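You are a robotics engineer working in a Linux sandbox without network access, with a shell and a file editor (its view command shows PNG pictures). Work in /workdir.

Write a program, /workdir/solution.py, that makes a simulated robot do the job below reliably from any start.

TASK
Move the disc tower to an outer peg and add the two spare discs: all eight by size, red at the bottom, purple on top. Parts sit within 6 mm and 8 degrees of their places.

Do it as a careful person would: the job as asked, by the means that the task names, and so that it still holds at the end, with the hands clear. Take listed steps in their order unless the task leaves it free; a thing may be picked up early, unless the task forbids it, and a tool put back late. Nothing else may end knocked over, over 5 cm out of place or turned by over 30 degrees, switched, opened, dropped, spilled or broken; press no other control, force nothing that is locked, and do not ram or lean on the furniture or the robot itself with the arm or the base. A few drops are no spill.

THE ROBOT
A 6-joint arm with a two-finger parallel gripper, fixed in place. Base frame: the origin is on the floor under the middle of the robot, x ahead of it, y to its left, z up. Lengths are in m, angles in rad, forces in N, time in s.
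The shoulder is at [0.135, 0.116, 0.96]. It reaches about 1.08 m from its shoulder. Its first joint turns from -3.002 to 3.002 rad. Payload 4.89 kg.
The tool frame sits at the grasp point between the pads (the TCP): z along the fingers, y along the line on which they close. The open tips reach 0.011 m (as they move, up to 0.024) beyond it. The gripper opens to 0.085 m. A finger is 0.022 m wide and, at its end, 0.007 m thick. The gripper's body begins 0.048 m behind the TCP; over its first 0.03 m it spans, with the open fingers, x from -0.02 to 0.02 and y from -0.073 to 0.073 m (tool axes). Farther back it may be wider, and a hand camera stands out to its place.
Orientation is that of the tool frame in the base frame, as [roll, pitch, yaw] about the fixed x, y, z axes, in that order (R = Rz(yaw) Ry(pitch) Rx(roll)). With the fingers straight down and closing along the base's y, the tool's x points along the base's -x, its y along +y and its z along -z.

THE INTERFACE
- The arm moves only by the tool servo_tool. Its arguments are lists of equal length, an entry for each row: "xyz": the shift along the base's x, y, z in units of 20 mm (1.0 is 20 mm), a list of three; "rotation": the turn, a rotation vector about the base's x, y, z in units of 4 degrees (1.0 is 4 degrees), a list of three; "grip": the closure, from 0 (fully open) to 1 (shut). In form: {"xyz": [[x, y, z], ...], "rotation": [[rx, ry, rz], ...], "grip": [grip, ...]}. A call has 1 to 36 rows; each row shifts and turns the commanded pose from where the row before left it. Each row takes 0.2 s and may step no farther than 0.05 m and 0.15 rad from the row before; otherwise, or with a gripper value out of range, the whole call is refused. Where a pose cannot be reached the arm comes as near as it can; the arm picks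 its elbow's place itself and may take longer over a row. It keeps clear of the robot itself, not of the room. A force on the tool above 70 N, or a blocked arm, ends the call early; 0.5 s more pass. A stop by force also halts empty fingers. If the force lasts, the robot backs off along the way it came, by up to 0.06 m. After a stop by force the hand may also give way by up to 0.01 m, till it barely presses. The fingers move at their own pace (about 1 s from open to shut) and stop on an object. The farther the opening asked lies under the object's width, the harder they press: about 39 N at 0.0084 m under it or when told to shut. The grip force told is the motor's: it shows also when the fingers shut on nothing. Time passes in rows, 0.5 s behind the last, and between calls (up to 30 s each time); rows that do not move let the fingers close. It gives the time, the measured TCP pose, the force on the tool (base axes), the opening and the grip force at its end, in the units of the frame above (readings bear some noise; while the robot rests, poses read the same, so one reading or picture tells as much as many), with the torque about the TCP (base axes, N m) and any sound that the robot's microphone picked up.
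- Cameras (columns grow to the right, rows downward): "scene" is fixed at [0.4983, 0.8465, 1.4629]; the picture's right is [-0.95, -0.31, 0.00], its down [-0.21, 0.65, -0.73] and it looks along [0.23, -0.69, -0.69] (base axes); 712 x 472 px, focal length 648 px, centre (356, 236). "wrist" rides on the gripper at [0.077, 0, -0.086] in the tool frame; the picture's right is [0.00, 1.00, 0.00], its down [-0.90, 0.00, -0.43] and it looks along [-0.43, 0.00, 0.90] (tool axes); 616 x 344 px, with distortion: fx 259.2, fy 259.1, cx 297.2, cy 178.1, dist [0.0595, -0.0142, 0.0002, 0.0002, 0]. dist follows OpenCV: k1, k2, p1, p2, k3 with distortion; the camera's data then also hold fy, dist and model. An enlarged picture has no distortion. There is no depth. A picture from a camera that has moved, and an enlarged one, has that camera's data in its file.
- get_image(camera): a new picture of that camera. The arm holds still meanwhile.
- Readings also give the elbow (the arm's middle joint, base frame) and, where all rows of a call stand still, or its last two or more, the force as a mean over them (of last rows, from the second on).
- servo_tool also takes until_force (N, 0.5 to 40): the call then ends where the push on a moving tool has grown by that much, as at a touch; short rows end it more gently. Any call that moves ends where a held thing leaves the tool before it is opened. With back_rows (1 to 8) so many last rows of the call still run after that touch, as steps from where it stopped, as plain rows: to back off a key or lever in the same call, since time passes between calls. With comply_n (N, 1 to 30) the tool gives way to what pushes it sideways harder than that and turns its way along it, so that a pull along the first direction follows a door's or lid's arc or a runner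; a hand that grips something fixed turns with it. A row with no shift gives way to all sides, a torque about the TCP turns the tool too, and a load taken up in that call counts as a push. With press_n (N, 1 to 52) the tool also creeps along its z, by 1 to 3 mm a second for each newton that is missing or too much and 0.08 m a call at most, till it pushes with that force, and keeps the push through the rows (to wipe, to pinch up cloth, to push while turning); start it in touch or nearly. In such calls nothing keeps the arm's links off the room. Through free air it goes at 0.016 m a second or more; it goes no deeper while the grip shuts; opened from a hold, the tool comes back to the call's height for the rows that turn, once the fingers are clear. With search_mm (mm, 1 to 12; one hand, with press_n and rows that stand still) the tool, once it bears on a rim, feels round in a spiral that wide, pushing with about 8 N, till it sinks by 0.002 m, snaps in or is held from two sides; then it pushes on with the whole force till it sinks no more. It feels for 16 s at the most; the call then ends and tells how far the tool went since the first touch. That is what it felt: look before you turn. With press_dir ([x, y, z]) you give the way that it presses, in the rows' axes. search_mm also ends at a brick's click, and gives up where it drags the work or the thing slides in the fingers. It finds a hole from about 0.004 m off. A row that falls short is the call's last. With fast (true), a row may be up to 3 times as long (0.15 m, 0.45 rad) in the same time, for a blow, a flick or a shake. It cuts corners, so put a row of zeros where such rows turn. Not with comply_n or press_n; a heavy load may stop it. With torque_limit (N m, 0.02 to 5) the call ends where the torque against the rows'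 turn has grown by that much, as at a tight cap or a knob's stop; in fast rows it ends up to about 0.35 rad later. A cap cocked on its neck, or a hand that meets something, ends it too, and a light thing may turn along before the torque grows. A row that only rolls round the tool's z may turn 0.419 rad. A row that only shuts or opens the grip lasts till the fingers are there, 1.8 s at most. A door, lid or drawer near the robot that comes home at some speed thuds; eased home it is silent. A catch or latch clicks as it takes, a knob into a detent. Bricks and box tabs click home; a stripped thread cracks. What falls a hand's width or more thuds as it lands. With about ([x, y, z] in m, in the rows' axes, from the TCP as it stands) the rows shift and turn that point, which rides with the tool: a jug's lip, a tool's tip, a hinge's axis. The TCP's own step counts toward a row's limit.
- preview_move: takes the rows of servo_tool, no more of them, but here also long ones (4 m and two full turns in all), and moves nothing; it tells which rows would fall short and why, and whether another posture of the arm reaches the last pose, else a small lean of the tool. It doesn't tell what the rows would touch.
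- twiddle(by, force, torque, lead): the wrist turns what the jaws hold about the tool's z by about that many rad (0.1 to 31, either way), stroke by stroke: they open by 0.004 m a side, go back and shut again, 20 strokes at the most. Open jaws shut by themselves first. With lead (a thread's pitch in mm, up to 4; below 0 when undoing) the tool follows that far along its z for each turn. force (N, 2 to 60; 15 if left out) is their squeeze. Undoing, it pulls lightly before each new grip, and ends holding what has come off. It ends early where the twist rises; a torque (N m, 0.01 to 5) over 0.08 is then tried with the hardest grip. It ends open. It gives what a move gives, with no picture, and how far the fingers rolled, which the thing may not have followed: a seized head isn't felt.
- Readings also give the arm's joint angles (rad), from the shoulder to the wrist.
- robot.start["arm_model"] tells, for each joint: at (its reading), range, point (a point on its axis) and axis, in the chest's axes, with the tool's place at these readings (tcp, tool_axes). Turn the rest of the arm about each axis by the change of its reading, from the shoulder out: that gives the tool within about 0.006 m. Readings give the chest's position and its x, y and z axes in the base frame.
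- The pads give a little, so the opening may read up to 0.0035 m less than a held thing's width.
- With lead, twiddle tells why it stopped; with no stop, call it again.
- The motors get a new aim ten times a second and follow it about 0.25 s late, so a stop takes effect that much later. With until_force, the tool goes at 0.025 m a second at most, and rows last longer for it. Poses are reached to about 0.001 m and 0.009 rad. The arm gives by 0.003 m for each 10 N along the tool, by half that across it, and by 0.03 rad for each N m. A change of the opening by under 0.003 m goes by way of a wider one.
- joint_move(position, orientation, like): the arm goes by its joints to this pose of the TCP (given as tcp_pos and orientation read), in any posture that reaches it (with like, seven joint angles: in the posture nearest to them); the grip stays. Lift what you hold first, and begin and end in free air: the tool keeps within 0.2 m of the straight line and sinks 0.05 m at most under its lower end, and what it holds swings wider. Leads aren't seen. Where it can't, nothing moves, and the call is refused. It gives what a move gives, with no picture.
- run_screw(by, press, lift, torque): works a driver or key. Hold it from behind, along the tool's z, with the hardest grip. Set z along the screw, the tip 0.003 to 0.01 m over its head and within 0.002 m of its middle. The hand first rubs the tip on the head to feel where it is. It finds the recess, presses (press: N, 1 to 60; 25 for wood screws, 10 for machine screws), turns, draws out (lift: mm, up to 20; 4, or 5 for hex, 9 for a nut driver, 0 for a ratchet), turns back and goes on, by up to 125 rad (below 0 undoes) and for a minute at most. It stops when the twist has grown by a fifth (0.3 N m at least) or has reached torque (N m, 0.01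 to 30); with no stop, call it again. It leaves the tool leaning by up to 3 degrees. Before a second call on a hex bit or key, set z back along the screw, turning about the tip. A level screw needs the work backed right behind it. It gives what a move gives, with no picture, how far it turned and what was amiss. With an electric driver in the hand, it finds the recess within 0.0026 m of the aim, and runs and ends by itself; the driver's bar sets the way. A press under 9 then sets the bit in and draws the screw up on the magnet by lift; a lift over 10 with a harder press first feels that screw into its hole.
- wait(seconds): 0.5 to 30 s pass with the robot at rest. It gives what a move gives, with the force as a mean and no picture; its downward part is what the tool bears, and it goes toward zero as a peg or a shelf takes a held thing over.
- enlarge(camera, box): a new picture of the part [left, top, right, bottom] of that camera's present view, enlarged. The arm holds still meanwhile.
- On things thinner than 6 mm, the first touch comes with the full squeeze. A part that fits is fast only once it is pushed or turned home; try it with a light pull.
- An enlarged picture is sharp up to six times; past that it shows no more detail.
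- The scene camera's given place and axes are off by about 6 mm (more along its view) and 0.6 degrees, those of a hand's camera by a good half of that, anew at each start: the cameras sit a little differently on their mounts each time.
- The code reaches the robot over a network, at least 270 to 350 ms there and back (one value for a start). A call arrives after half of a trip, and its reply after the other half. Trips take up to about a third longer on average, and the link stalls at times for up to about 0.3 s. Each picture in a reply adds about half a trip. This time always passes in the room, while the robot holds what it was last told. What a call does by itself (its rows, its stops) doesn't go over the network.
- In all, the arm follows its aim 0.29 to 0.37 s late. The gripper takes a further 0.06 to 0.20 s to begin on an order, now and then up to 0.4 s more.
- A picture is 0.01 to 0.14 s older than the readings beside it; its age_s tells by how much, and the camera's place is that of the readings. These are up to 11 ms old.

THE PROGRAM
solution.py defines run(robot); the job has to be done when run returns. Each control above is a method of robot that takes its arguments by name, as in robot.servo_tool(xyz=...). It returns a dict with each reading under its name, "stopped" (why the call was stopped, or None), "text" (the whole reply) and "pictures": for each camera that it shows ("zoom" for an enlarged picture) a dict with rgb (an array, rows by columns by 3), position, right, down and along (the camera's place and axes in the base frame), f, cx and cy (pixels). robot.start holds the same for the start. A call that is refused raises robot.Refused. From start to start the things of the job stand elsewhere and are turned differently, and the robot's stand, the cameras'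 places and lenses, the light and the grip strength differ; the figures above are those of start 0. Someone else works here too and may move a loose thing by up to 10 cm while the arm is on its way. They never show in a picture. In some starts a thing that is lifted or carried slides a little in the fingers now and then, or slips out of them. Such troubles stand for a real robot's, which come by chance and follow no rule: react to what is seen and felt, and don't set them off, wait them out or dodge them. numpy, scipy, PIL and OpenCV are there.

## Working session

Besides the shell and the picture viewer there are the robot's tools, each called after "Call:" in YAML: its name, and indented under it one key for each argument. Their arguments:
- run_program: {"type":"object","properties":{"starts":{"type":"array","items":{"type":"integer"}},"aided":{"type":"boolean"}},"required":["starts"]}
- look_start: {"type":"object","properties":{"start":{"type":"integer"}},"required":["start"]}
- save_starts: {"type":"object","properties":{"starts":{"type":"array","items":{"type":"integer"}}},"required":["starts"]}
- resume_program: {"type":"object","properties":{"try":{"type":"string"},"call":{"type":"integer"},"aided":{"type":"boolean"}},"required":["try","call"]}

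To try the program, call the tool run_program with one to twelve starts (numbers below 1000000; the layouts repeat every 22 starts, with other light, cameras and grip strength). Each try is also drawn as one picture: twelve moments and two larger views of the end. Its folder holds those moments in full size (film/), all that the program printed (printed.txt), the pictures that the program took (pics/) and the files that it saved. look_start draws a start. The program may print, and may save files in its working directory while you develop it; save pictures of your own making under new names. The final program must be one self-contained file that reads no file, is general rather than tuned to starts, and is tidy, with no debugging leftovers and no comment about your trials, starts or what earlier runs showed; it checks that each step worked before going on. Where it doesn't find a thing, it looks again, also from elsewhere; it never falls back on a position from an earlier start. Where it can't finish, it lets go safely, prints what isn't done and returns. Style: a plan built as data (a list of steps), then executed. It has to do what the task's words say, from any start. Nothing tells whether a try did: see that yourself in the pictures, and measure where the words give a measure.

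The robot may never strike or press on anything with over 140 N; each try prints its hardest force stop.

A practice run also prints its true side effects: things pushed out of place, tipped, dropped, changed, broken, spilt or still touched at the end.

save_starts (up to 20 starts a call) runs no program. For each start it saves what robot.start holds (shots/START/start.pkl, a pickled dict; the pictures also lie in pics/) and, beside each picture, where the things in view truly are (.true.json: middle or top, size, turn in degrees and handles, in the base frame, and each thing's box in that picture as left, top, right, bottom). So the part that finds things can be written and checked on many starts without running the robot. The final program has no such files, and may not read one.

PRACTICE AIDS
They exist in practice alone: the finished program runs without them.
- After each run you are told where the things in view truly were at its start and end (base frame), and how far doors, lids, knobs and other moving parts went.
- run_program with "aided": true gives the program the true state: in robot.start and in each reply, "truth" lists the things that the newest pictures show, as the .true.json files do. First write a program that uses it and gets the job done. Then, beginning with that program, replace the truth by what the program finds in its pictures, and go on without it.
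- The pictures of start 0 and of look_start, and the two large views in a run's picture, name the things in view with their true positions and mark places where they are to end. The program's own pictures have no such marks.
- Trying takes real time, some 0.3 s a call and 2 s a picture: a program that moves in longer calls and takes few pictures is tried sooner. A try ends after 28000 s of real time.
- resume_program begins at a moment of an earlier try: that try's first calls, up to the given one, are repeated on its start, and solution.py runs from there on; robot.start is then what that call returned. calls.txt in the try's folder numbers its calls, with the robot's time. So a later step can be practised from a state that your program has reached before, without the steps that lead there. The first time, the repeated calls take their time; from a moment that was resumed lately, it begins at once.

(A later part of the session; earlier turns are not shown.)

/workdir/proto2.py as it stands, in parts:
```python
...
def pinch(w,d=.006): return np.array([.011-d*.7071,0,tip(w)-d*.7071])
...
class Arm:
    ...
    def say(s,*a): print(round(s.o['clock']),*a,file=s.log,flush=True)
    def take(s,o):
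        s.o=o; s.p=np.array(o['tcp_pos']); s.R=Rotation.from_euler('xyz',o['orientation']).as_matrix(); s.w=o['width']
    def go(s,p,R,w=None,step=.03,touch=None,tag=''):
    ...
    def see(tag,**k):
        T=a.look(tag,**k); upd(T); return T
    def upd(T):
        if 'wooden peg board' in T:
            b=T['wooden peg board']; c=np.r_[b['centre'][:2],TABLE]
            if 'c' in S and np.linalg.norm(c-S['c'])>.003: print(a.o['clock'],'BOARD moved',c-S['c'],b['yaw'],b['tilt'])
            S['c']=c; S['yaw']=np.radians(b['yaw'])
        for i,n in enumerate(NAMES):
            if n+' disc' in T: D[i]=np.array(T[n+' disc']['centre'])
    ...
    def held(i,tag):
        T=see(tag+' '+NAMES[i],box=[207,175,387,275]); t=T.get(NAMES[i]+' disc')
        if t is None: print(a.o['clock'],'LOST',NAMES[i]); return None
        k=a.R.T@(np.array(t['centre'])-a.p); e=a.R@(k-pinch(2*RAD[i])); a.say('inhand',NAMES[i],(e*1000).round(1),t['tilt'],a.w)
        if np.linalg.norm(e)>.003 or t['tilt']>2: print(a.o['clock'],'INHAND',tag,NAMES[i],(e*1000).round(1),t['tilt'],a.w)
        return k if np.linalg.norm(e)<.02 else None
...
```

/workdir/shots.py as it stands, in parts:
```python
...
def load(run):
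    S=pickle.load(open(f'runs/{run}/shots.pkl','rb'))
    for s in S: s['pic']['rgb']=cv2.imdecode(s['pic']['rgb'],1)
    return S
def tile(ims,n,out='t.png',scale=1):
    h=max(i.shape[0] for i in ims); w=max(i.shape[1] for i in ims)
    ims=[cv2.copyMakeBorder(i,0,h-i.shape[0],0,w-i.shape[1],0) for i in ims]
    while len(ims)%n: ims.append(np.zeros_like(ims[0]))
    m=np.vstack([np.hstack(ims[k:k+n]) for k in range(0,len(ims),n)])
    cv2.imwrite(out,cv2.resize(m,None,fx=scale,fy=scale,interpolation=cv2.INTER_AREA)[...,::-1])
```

```bash
cd /workdir && ls -la && cat proto2.py
```

```text
total 10440
drwxr-xr-x  7 agent agent    4096 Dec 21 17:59 .
drwxr-xr-x 22 root  root     4096 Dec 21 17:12 ..
-rw-r--r--  1 agent agent     902 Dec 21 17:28 k2.py
-rw-r--r--  1 agent agent    2369 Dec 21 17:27 kin.py
-rw-r--r--  1 agent agent 2194886 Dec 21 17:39 m0.png
-rw-r--r--  1 agent agent 1929884 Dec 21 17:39 m1.png
-rw-r--r--  1 agent agent 2858852 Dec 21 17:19 m2.png
-rw-r--r--  1 agent agent 1911238 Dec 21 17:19 m3.png
-rw-r--r--  1 agent agent    1596 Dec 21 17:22 meas.py
-rw-r--r--  1 agent agent    1132 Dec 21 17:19 mont.py
drwxr-xr-x  2 agent agent    4096 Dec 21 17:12 pics
-rw-r--r--  1 agent agent    3701 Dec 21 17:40 proto1.py
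-rw-r--r--  1 agent agent   10763 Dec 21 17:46 proto2.py
-rw-r--r--  1 agent agent    1451 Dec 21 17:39 rect.py
drwxr-xr-x 12 agent agent    4096 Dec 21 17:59 runs
drwxr-xr-x 24 agent agent    4096 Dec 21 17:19 shots
-rw-r--r--  1 agent agent     580 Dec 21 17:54 shots.py
-rw-r--r--  1 agent agent    4821 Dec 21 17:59 solution.py
drwxr-xr-x  2 agent agent    4096 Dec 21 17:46 src
drwxr-xr-x  3 agent agent    4096 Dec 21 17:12 start0
-rw-r--r--  1 agent agent 1705882 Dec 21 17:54 t.png
-rw-r--r--  1 agent agent     451 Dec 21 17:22 tile.py
import numpy as np, pickle, cv2
from scipy.spatial.transform import Rotation
UP=np.array([0,0,1.]); TILT=np.radians(45)
NAMES=['red','blue','orange','large green','yellow','pink','small green','purple']
RAD=[(.063-.00465*i)/2 for i in range(8)]
H=.0153; TABLE=.78; PLANK=.0122; TOP=.145; PITCH=.0685; PEG=.0054
def wrap(a): return (a+np.pi)%(2*np.pi)-np.pi
def heading(a): return np.array([np.cos(a),np.sin(a),0])
def attitude(az,tilt=TILT):
    f=heading(az); z=f*np.sin(tilt)-UP*np.cos(tilt); x=-f*np.cos(tilt)-UP*np.sin(tilt)
    return np.c_[x,np.cross(z,x),z]
def tip(w): return np.sqrt(.0575**2-(.037-(.0854-w)/2)**2)-.033
def pinch(w,d=.006): return np.array([.011-d*.7071,0,tip(w)-d*.7071])
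def boxes(w):
    t,y=tip(w),w/2; out=[]
    for lo,hi in (((-.011,y,t-.04),(.011,y+.0075,t)),((-.01,y,t-.045),(.01,y+.014,t-.005)),((-.014,y,t-.058),(.014,y+.031,t-.044))):
        out+=[(lo,hi),((lo[0],-hi[1],lo[2]),(hi[0],-lo[1],hi[2]))]
    s=max(y+.031,.068)
    out+=[((-.02,-s,-.1),(.02,s,t-.058)),((-.04,-.04,-.29),(.04,.04,-.085)),((-.056,-.019,-.125),(-.03,.019,-.083)),
          ((.03,-.008,-.125),(.08,.008,-.092)),((.064,-.016,-.121),(.091,.016,-.081)),((.08,-.016,-.115),(.098,.016,-.092))]
    return np.array(out)
def gap(p,R,w,balls):
    b=boxes(w); q=(balls[None,:,:3]-p[:,None])@R
    d=np.maximum(np.maximum(b[:,0]-q[:,:,None],q[:,:,None]-b[:,1]),0)
    return (np.sqrt((d*d).sum(-1)).min(-1)-balls[:,3]).min(-1)
def wrist(p,R):
    w2=p-.242*R[:,2]; d=w2-[.06,0,.96]
    q=np.arctan2(d[:,1],d[:,0])-np.arcsin(.134/np.hypot(d[:,0],d[:,1]))
    n=np.c_[-np.sin(q),np.cos(q),0*q]; k=np.cross(R[:,2],n); k/=np.linalg.norm(k,axis=1)[:,None]
    w1=w2-.1*k; e=w1-.134*n
    return w1,e,.817-np.linalg.norm(e-[.06,0,.96],axis=1)
def ring(c,i):
    t=np.arange(16)*np.pi/8; r=RAD[i]-H/2
    return np.c_[c+r*np.c_[np.cos(t),np.sin(t),0*t],np.full(16,H/2)]
class Arm:
    def __init__(s,r):
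        s.r=r; s.g=0; s.take(r.start); s.ap,s.aR,s.n=s.p.copy(),s.R.copy(),1; s.log=open('log.txt','w'); s.shots=[]
    def say(s,*a): print(round(s.o['clock']),*a,file=s.log,flush=True)
    def take(s,o):
        s.o=o; s.p=np.array(o['tcp_pos']); s.R=Rotation.from_euler('xyz',o['orientation']).as_matrix(); s.w=o['width']
    def go(s,p,R,w=None,step=.03,touch=None,tag=''):
        if w is not None: s.g=float(np.clip(1-w/.0854,0,1))
        d=p-s.ap; v=Rotation.from_matrix(R@s.aR.T).as_rotvec()
        n=int(max(1,np.ceil(np.linalg.norm(d)/step),np.ceil(np.linalg.norm(v)/.12))); left=n
        while left:
            m=min(left,36); left-=m
            o=s.r.servo_tool(xyz=[(d/n/.02).tolist()]*m,rotation=[(np.degrees(v)/n/4).tolist()]*m,grip=[s.g]*m,**({'until_force':touch} if touch else {}))
            s.take(o)
            if o['stopped']: break
        ok=not o['stopped'] and np.linalg.norm(s.p-p)<.005
        if ok:
            s.n=min(s.n+1,5); s.ap=p+(s.p-p)/s.n; s.aR=Rotation.from_rotvec(Rotation.from_matrix(s.R@R.T).as_rotvec()/s.n).as_matrix()@R
        else: s.ap,s.aR,s.n=s.p.copy(),s.R.copy(),1
        s.say(tag,'err',((s.p-p)*1000).round(1),'F',o['force'],'w',o['width'],o['finger_force'],o['stopped'],[l for l in o['text'].split('\n') if l.split(':')[0] not in ('clock','tcp_pos','orientation','force','wrist_torque','width','finger_force','joint angles','elbow','chest position','chest axes',"joints allow a turn about the tool's z of")])
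        return ok
    def grip(s,w):
        s.g=float(np.clip(1-w/.0854,0,1)); s.take(s.r.servo_tool(xyz=[[0,0,0]],rotation=[[0,0,0]],grip=[s.g])); s.say('grip',s.w,s.o['finger_force'],s.o['force'])
    def look(s,tag,box=None,cam='wrist'):
        o=s.r.enlarge(camera=cam,box=box) if box else s.r.get_image(camera=cam)
        pic=dict(list(o['pictures'].values())[0]); pic['rgb']=cv2.imencode('.png',pic['rgb'])[1]
        T={x['name']:x for x in o['truth']}
        s.shots.append(dict(tag=tag,pic=pic,p=s.p,R=s.R,w=s.w,truth=T,cam=cam)); return T
def run(robot):
    a=Arm(robot)
    try: job(a,robot)
    finally: pickle.dump(a.shots,open('shots.pkl','wb'))
def job(a,robot):
    S={}; D={}
    def see(tag,**k):
        T=a.look(tag,**k); upd(T); return T
    def upd(T):
        if 'wooden peg board' in T:
            b=T['wooden peg board']; c=np.r_[b['centre'][:2],TABLE]
            if 'c' in S and np.linalg.norm(c-S['c'])>.003: print(a.o['clock'],'BOARD moved',c-S['c'],b['yaw'],b['tilt'])
            S['c']=c; S['yaw']=np.radians(b['yaw'])
        for i,n in enumerate(NAMES):
            if n+' disc' in T: D[i]=np.array(T[n+' disc']['centre'])
    upd({x['name']:x for x in robot.start['truth']})
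    def peg(k): return S['c']+k*PITCH*heading(S['yaw'])
    def balls(skip):
        e,n=heading(S['yaw']),heading(S['yaw']+np.pi/2)
        out=[np.r_[peg(k)+UP*z,PEG] for k in(-1,0,1) for z in np.arange(TOP-.004,.01,-.007)]
        out+=[np.r_[S['c']+e*x+n*y+UP*.006,.0065] for x in np.linspace(-.095,.095,20) for y in np.linspace(-.034,.034,5)]
        return np.vstack([out]+[ring(D[i],i) for i in D if i!=skip])
    def rate(P,i,az,B):
        R=attitude(az); w=2*RAD[i]; p=P-R@pinch(w); g=gap(p,R,w+.012,B)
        w1,e,slack=wrist(p,R); hi=p.copy(); hi[:,2]=TABLE+.185
        slack=np.minimum(slack,wrist(hi,R)[2])
        for c in (w1,e,(w1+e)/2): g=np.minimum(g,(np.linalg.norm(c[:,None]-B[None,:,:3],axis=2)-B[:,3]).min(1)-.065)
        rel=wrap(az-np.arctan2(P[:,1],P[:,0]-.06))
        return np.where((slack>.008)&(g>.003)&(np.abs(rel)<1.8),-np.minimum(g,.012)*100+.25*rel**2,np.inf),g
    def best(P,i):
        B=balls(i); A=np.radians(np.arange(-180,180,3)); r=[rate(P[None],i,az,B) for az in A]; k=int(np.argmin([x[0][0] for x in r]))
        a.say('best',NAMES[i],np.degrees(A[k]),r[k]); return A[k] if np.isfinite(r[k][0][0]) else None
    def spot(i):
        B=balls(i); g=np.arange(-.2,.201,.01); P=S['c']+np.array([[x,y,H/2] for x in g for y in g])
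        free=(np.linalg.norm(P[:,None,:2]-B[None,:,:2],axis=2)-B[:,3]).min(1)-RAD[i]
        hull=cv2.convexHull(B[:,:2].astype('f4')) if 'hull' not in S else S['hull']; S['hull']=hull
        out=np.array([-cv2.pointPolygonTest(hull,(float(x),float(y)),True) for x,y in P[:,:2]])
        k=(free>.014)&(out<.06); P,out=P[k],out[k]
        rad=np.arctan2(S['c'][1],S['c'][0]-.06); A=rad+np.radians(np.arange(-75,76,15))
        C=np.array([rate(P,i,az,B)[0] for az in A])+30*np.maximum(out,0)+3*np.linalg.norm(P-S['c'],axis=1)
        for f in np.argsort(C,axis=None)[:200]:
            m,k=np.unravel_index(f,C.shape); old=D[i]; D[i]=P[k]; B0=balls(0); D[i]=old
            if min(rate(D[0][None],0,az,B0)[0][0] for az in A)<-.6: break
        a.say('spot',NAMES[i],P[k],np.degrees(A[m]),C[m,k],out[k]); return P[k],A[m]
    def view(T,az,tilt,dist,tag):
        R=attitude(az,tilt); along=R@[-.30,0,.954]; p=T-along*dist-R@[.077,0,-.086]; a.go(p,R,tag=tag); see(tag)
    rad=np.arctan2(S['c'][1],S['c'][0]-.06)
    a.go(np.r_[a.p[:2],max(a.p[2],1.08)],a.R)
    view(S['c'],rad,np.radians(10),.45,'survey')
    for daz,tilt,dist in ((-35,15,.30),(35,15,.30),(25,42,.3),(-25,42,.3)): view(S['c']+UP*.06,rad+np.radians(daz),np.radians(tilt),dist,'calib')
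    K=min((-1,1),key=lambda k:np.linalg.norm(peg(k)[:2]-[.06,0]))
    high=lambda P:np.r_[P[:2],TABLE+TOP+.019]
    def held(i,tag):
        T=see(tag+' '+NAMES[i],box=[207,175,387,275]); t=T.get(NAMES[i]+' disc')
        if t is None: print(a.o['clock'],'LOST',NAMES[i]); return None
        k=a.R.T@(np.array(t['centre'])-a.p); e=a.R@(k-pinch(2*RAD[i])); a.say('inhand',NAMES[i],(e*1000).round(1),t['tilt'],a.w)
        if np.linalg.norm(e)>.003 or t['tilt']>2: print(a.o['clock'],'INHAND',tag,NAMES[i],(e*1000).round(1),t['tilt'],a.w)
        return k if np.linalg.norm(e)<.02 else None
    def pick(i):
        for attempt in range(4):
            P=D[i].copy(); az=best(P,i)
            if az is None: print('no grasp',NAMES[i],P); return False
            R=attitude(az); w=2*RAD[i]; k=pinch(w); onpeg=min(np.linalg.norm((P-peg(j))[:2]) for j in(-1,0,1))<.005
            a.go(high(P)-R@k,R,w+.012,tag='over')
            if not onpeg: a.go(P+UP*.045-R@k,R,tag='hover')
            see('prepick '+NAMES[i])
            if np.linalg.norm(D[i]-P)>.004:
                print(a.o['clock'],'MOVED',NAMES[i],D[i]-P); a.go(np.r_[a.p[:2],.97],R); continue
            P[2]=TABLE+H/2+(PLANK+H*round((P[2]-TABLE-PLANK-H/2)/H) if P[2]>TABLE+.015 else 0)
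            if onpeg: P[:2]=min((peg(j) for j in(-1,0,1)),key=lambda q:np.linalg.norm((q-P)[:2]))[:2]
            if not a.go(P-R@k,R,step=.01,touch=4,tag='down'):
                print(a.o['clock'],'BUMP',NAMES[i],a.p-(P-R@k)); see('bump'); a.go(np.r_[a.p[:2],.97],R); continue
            a.grip(0)
            if abs(a.w-w)>.004: print(a.o['clock'],'MISS',NAMES[i],a.w); see('miss'); a.grip(w+.012); a.go(np.r_[a.p[:2],.97],R); continue
            if a.go(high(P)-R@k,R,step=.012,tag='up'): return True
            lost(i,'up')
    def lost(i,tag):
        print(a.o['clock'],'DROP',tag,NAMES[i],a.o['stopped'],a.p,a.w); see('drop'); a.grip(2*RAD[i]+.012); a.go(np.r_[a.p[:2],.97],a.R)
        view(S['c'],rad,np.radians(10),.45,'survey'); T=see('dropscene',cam='scene'); print('   now',T.get(NAMES[i]+' disc'),'board',S)
    def put(i,P,az,onpeg):
        R=attitude(az); k=pinch(2*RAD[i])
        if not a.go(high(P)-R@k,R,step=.02,tag='across'): return lost(i,'across')
        if onpeg: see('preplace '+NAMES[i]); P=np.r_[peg(K)[:2],P[2]]
        k=held(i,'held')
        if k is None: return lost(i,'held')
        if onpeg:
            a.go(high(P)-R@k,R,tag='align')
            if not a.go(high(P)-UP*.025-R@k,R,step=.002,touch=3,tag='thread'): print(a.o['clock'],'THREAD',NAMES[i],a.o['stopped'],a.p); see('thread')
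        if not a.go(P+UP*.004-R@k,R,step=.01,touch=4,tag='lower'):
            print(a.o['clock'],'LOWER',NAMES[i],a.o['stopped'],a.p-(P-R@k))
            if a.w<2*RAD[i]-.005: return lost(i,'lower')
        a.go(P-UP*.002-R@k,R,step=.0007,touch=2.5,tag='set')
        a.grip(2*RAD[i]+.012)
        if not onpeg: a.go(a.ap+UP*.045,R); see('placed '+NAMES[i])
        a.go(high(P)-R@k,R,step=.02,tag='leave')
        if onpeg: see('placed '+NAMES[i])
        if np.linalg.norm(D[i]-P)>.004: print(a.o['clock'],'MISPLACED',NAMES[i],D[i]-P); return
        return True
    for i in range(6,0,-1):
        for t in range(3):
            P,az=spot(i)
            if not pick(i): return
            if put(i,P,az,False): break
        else: return
    for i in range(8):
        for t in range(3):
            P=peg(K)+UP*(PLANK+H*(i+.5)); az=best(P,i)
            if not pick(i): return
            if put(i,P,az,True): break
            if np.linalg.norm(D[i]-P)<.004: break
        else: return
    view(peg(K)+UP*.07,rad,np.radians(42),.3,'final')
    print('DONE')
```

```bash
cd /workdir && cat shots.py tile.py rect.py kin.py; ls runs; ls runs/007_start0 | head -30; cat shots/0/pics/000_scene.true.json | head -c 3500
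```

```text
import pickle,cv2,numpy as np
def load(run):
    S=pickle.load(open(f'runs/{run}/shots.pkl','rb'))
    for s in S: s['pic']['rgb']=cv2.imdecode(s['pic']['rgb'],1)
    return S
def tile(ims,n,out='t.png',scale=1):
    h=max(i.shape[0] for i in ims); w=max(i.shape[1] for i in ims)
    ims=[cv2.copyMakeBorder(i,0,h-i.shape[0],0,w-i.shape[1],0) for i in ims]
    while len(ims)%n: ims.append(np.zeros_like(ims[0]))
    m=np.vstack([np.hstack(ims[k:k+n]) for k in range(0,len(ims),n)])
    cv2.imwrite(out,cv2.resize(m,None,fx=scale,fy=scale,interpolation=cv2.INTER_AREA)[...,::-1])
import sys,cv2,numpy as np
out=sys.argv[1]; n=int(sys.argv[2]); ims=[cv2.imread(f) for f in sys.argv[3:]]
h=max(i.shape[0] for i in ims); w=max(i.shape[1] for i in ims)
ims=[cv2.putText(cv2.copyMakeBorder(i,0,h-i.shape[0],0,w-i.shape[1],0),f.split('/')[-1],(5,15),0,.5,(0,255,255),1) for i,f in zip(ims,sys.argv[3:])]
while len(ims)%n: ims.append(np.zeros_like(ims[0]))
cv2.imwrite(out,np.vstack([np.hstack(ims[k:k+n]) for k in range(0,len(ims),n)]))
import pickle,json,numpy as np,cv2
ims=[]
for i in range(22):
    s=pickle.load(open(f'shots/{i}/start.pkl','rb')); c=s['pictures']['scene']
    d={x['name']:x for x in json.load(open(f'shots/{i}/pics/000_scene.true.json'))['things']}
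    b=d['wooden peg board']; C=np.array(b['centre']); yaw=np.radians(b['yaw'])
    res=.002; N=370
    jj,ii=np.meshgrid(np.arange(N),np.arange(N))
    X=C[0]-(ii-N/2)*res; Y=C[1]-(jj-N/2)*res
    P=np.dstack([X,Y,X*0+.78])-c['position']
    z=P@c['along']; u=c['cx']+c['f']*(P@c['right'])/z; v=c['cy']+c['f']*(P@c['down'])/z
    im=cv2.remap(c['rgb'],u.astype('f4'),v.astype('f4'),1)
    im=(255*(im/255.)**.7).astype('u1')
    px=lambda p:(int(N/2-(p[1]-C[1])/res),int(N/2-(p[0]-C[0])/res))
    a=np.array([np.cos(yaw),np.sin(yaw),0]); n=np.array([-a[1],a[0],0])
    pts=[C+a*.1*k+n*.04*l for k in(1,-1) for l in (1,-1)]
    for nm in('red disc','purple disc'):
        for t in np.arange(0,6.28,.5): pts.append(np.array(d[nm]['centre'])+d[nm]['size'][0]/2*np.array([np.cos(t),np.sin(t),0]))
    cv2.polylines(im,[cv2.convexHull(np.array([px(p) for p in pts]))],True,(0,255,255),1)
    cv2.line(im,px(C),px([.06,0]),(255,255,0),1)
    cv2.ellipse(im,px([.06,0]),(int(.95/res),)*2,0,0,360,(255,0,255),1)
    cv2.putText(im,str(i),(10,30),0,1,(255,255,0),2)
    ims.append(im)
ims+=[ims[0]*0]*2
for g in (0,1):
    cv2.imwrite(f'm{g}.png',np.vstack([np.hstack(ims[k:k+4]) for k in range(g*12,g*12+12,4)])[...,::-1])
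import pickle,json,numpy as np
from scipy.spatial.transform import Rotation as Ro
class Arm:
    def __init__(s,start):
        m=start['arm_model']; s.idx=[0,1,3,4,5,6]
        s.at=np.array(m['at'])[s.idx]; s.rng=np.array(m['range'])[s.idx]
        C=np.array(start['chest axes']).T; c=np.array(start['chest position'])
        s.pt=np.array(m['point'])[s.idx]@C.T+c; s.ax=np.array(m['axis'])[s.idx]@C.T
        s.ax/=np.linalg.norm(s.ax,axis=1)[:,None]
        s.tcp=C@np.array(m['tcp'])+c; s.R=C@np.array(m['tool_axes']).T
    def fk(s,q):
        R=np.eye(3); t=np.zeros(3); P=[];A=[]
        for i in range(6):
            P.append(R@s.pt[i]+t);A.append(R@s.ax[i])
            r=Ro.from_rotvec(s.ax[i]*(q[i]-s.at[i])).as_matrix()
            t=t+R@(s.pt[i]-r@s.pt[i]); R=R@r
        return R@s.tcp+t,R@s.R,np.array(P),np.array(A)
    def ik(s,p,R,q):
        q=q.copy()
        for it in range(80):
            t,r,P,A=s.fk(q)
            e=np.r_[p-t,0.3*Ro.from_matrix(R@r.T).as_rotvec()]
            if np.linalg.norm(e)<1e-4: return q,True
            J=np.vstack([np.cross(A,t-P).T,0.3*A.T])
            d=J.T@np.linalg.solve(J@J.T+1e-4*np.eye(6),e)
            d*=min(1,0.3/np.abs(d).max())
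            q=q+d; q[2]=max(q[2],.035)
        return q,False
def hand(az,tilt):
    f=np.array([np.cos(az),np.sin(az),0]);Z=np.array([0,0,1.])
    z=f*np.sin(tilt)-Z*np.cos(tilt); x=-f*np.cos(tilt)-Z*np.sin(tilt)
    return np.c_[x,np.cross(z,x),z]
if __name__=='__main__':
  for i in range(22):
    s=pickle.load(open(f'shots/{i}/start.pkl','rb')); a=Arm(s)
    d={x['name']:x for x in json.load(open(f'shots/{i}/pics/000_scene.true.json'))['things']}
    b=d['wooden peg board']; c=np.array(b['centre']); yaw=np.radians(b['yaw'])
    rad=np.arctan2(c[1],c[0]-.06)
    out=f'{i:2d} r={np.hypot(c[1],c[0]-.06):.3f}'
    for side in (1,-1):
        az=yaw+side*np.pi/2; rel=(az-rad+np.pi)%(2*np.pi)-np.pi
        if abs(rel)>np.radians(110): continue
        out+=f' | rel {np.degrees(rel):4.0f}:'
        for k in (-1,0,1):
            el=[]
            for z in (.815,.97):
                p=c+k*.0685*np.array([np.cos(yaw),np.sin(yaw),0]); p[2]=z
                q,ok=a.ik(p,hand(az,np.radians(45)),np.array([rad,.5,1.2,1.7,1.57,0]))
                el.append(q[2] if ok else -1)
            out+=f' {min(el):5.2f}'
        out+=' '+str(q.round(1))
    print(out)
002_start1
004_start2
005_start11
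006_start11
007_start0
007_start13
007_start14
007_start3
008_start8
009_start8
calls.txt
film
film.png
log.txt
pics
printed.txt
shots.pkl
solution.py
{"time_s": 0.0, "things": [{"name": "wooden peg board", "centre": [0.74, 0.397, 0.852], "size": [0.201, 0.079, 0.145], "yaw": 123.0, "tilt": 0, "foot_top_z": [0.78, 0.925], "box": [246, 237, 335, 426]}, {"name": "red disc", "centre": [0.552, 0.359, 0.788], "size": [0.063, 0.063, 0.015], "yaw": 150.0, "tilt": 0, "foot_top_z": [0.78, 0.795], "box": [411, 343, 460, 386]}, {"name": "blue disc", "centre": [0.74, 0.397, 0.8], "size": [0.058, 0.058, 0.015], "yaw": 125.0, "tilt": 0, "foot_top_z": [0.792, 0.808], "box": [264, 337, 309, 364]}, {"name": "orange disc", "centre": [0.74, 0.396, 0.815], "size": [0.054, 0.054, 0.015], "yaw": 142.0, "tilt": 0, "foot_top_z": [0.808, 0.823], "box": [265, 327, 307, 355]}, {"name": "large green disc", "centre": [0.74, 0.397, 0.831], "size": [0.049, 0.049, 0.015], "yaw": 159.0, "tilt": 0, "foot_top_z": [0.823, 0.838], "box": [265, 323, 304, 346]}, {"name": "yellow disc", "centre": [0.739, 0.397, 0.846], "size": [0.044, 0.044, 0.015], "yaw": 176.0, "tilt": 0, "foot_top_z": [0.838, 0.853], "box": [266, 312, 302, 337]}, {"name": "pink disc", "centre": [0.741, 0.397, 0.861], "size": [0.04, 0.04, 0.015], "yaw": -167.0, "tilt": 0, "foot_top_z": [0.853, 0.869], "box": [266, 306, 298, 327]}, {"name": "small green disc", "centre": [0.739, 0.397, 0.876], "size": [0.035, 0.035, 0.015], "yaw": -150.0, "tilt": 0, "foot_top_z": [0.869, 0.884], "box": [268, 293, 296, 318]}, {"name": "purple disc", "centre": [0.75, 0.215, 0.788], "size": [0.03, 0.03, 0.015], "yaw": 77.0, "tilt": 0, "foot_top_z": [0.78, 0.795], "box": [317, 245, 337, 263]}]}
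```

View /workdir/start0/pics/000_scene.png

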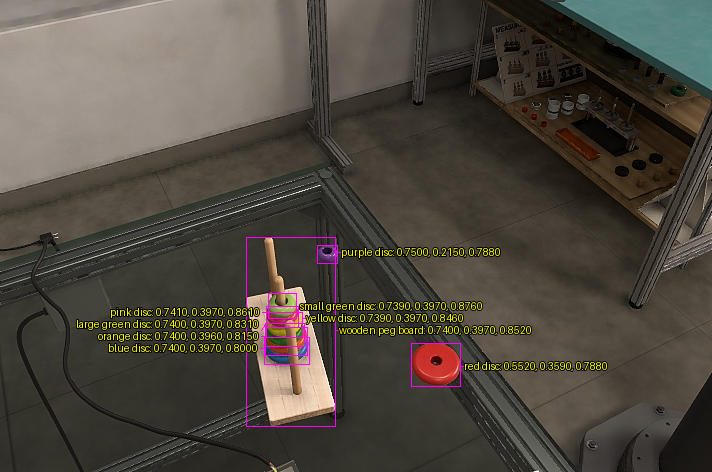

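```bash
cd /workdir && cat > t1.py <<'E'
from shots import *
S=load('007_start0')
print([(i,s['tag']) for i,s in enumerate(S)])
tile([s['pic']['rgb'] for s in S[:12]],3,scale=1)
print({k:(v if k!='rgb' else v.shape) for k,v in S[0]['pic'].items()})
print({k:(v if k!='rgb' else v.shape) for k,v in S[6]['pic'].items()})
E
python t1.py
```

```text
[(0, 'survey'), (1, 'calib'), (2, 'calib'), (3, 'calib'), (4, 'calib'), (5, 'prepick small green'), (6, 'held small green'), (7, 'placed small green'), (8, 'prepick pink'), (9, 'held pink'), (10, 'placed pink'), (11, 'prepick yellow'), (12, 'held yellow'), (13, 'placed yellow'), (14, 'prepick large green'), (15, 'held large green'), (16, 'placed large green'), (17, 'prepick orange'), (18, 'held orange'), (19, 'placed orange'), (20, 'prepick blue'), (21, 'held blue'), (22, 'placed blue'), (23, 'prepick red'), (24, 'preplace red'), (25, 'held red'), (26, 'placed red'), (27, 'prepick blue'), (28, 'preplace blue'), (29, 'held blue'), (30, 'placed blue'), (31, 'prepick orange'), (32, 'preplace orange'), (33, 'held orange'), (34, 'placed orange'), (35, 'prepick large green'), (36, 'preplace large green'), (37, 'held large green'), (38, 'placed large green'), (39, 'prepick yellow'), (40, 'preplace yellow'), (41, 'held yellow'), (42, 'placed yellow'), (43, 'prepick pink'), (44, 'preplace pink'), (45, 'held pink'), (46, 'placed pink'), (47, 'prepick small green'), (48, 'preplace small green'), (49, 'held small green'), (50, 'placed small green'), (51, 'prepick purple'), (52, 'preplace purple'), (53, 'held purple'), (54, 'placed purple'), (55, 'final')]
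{'position': array([0.564 , 0.2916, 1.176 ]), 'right': array([-0.5017,  0.865 ,  0.0011]), 'down': array([0.7038, 0.4074, 0.5819]), 'along': array([ 0.503 ,  0.2927, -0.8133]), 'f': 259.2, 'cx': 297.2, 'cy': 178.1, 'fy': 259.1, 'dist': array([ 0.0595, -0.0142,  0.0002,  0.0002,  0.    ]), 'model': 'radial', 'age_s': 0.016, 'rgb': (344, 616, 3)}
{'position': array([0.5748, 0.2943, 0.9684]), 'right': array([-0.5024,  0.8646,  0.0013]), 'down': array([0.2865, 0.165 , 0.9438]), 'along': array([ 0.8158,  0.4745, -0.3306]), 'f': 893.3, 'cx': 308.6, 'cy': 12.8, 'age_s': 0.021, 'rgb': (346, 616, 3)}
```

View /workdir/t.png

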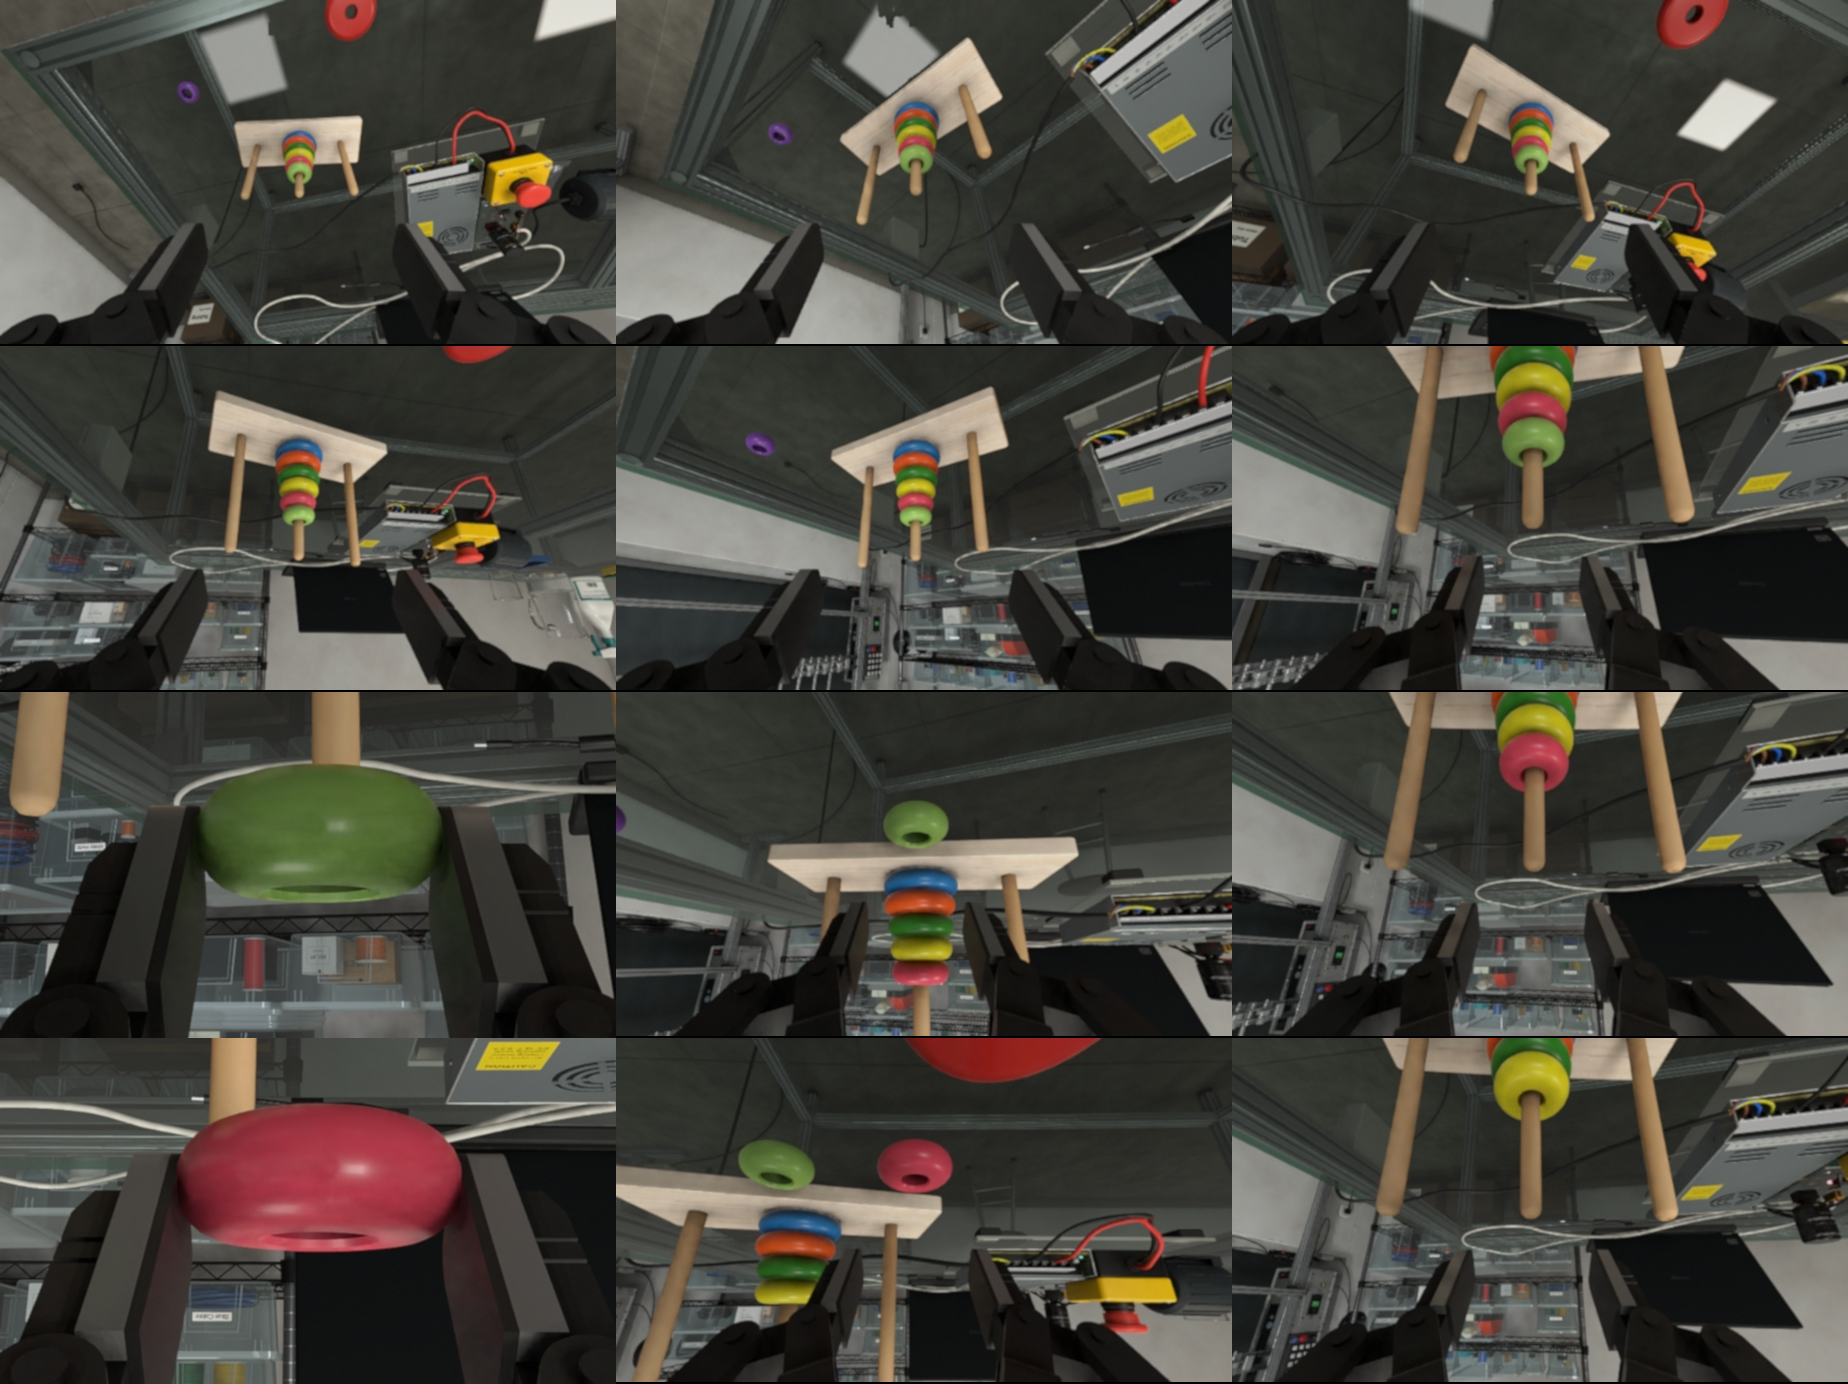

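```bash
cd /workdir && python - <<'E'
s=open('proto2.py').read()
s=s.replace("def pinch(w,d=.006)","def pinch(w,d=.008)")
s=s.replace("    def grip(s,w):","""    def settle(s,p,R,tol=(.001,.001,.0005)):
        for k in range(6):
            e=p-s.p
            if (np.abs(e)<tol).all(): break
            d=e*.7; s.take(s.r.servo_tool(xyz=[(d/.02).tolist()],rotation=[[0,0,0]],grip=[s.g])); s.ap=s.ap+d
            s.say('settle',((s.p-p)*1000).round(1),s.o['force'])
    def grip(s,w):""")
s=s.replace("            a.grip(0)\n","            a.settle(P-R@k,R); a.grip(0)\n")
s=s.replace("a.go(high(P)-R@k,R,tag='align')","a.go(high(P)-R@k,R,tag='align'); a.settle(high(P)-R@k,R,(.0008,.0008,.003))")
s=s.replace("            if a.go(high(P)-R@k,R,step=.012,tag='up'): return True","            held(i,'gripped')\n            if a.go(high(P)-R@k,R,step=.012,tag='up'):\n                held(i,'lifted'); return True")
s=s.replace("    upd({x['name']:x for x in robot.start['truth']})","    upd({x['name']:x for x in robot.start['truth']}); see('scene',cam='scene')")
open('proto3.py','w').write(s); open('solution.py','w').write(s)
E
```

```text
(no output)
```

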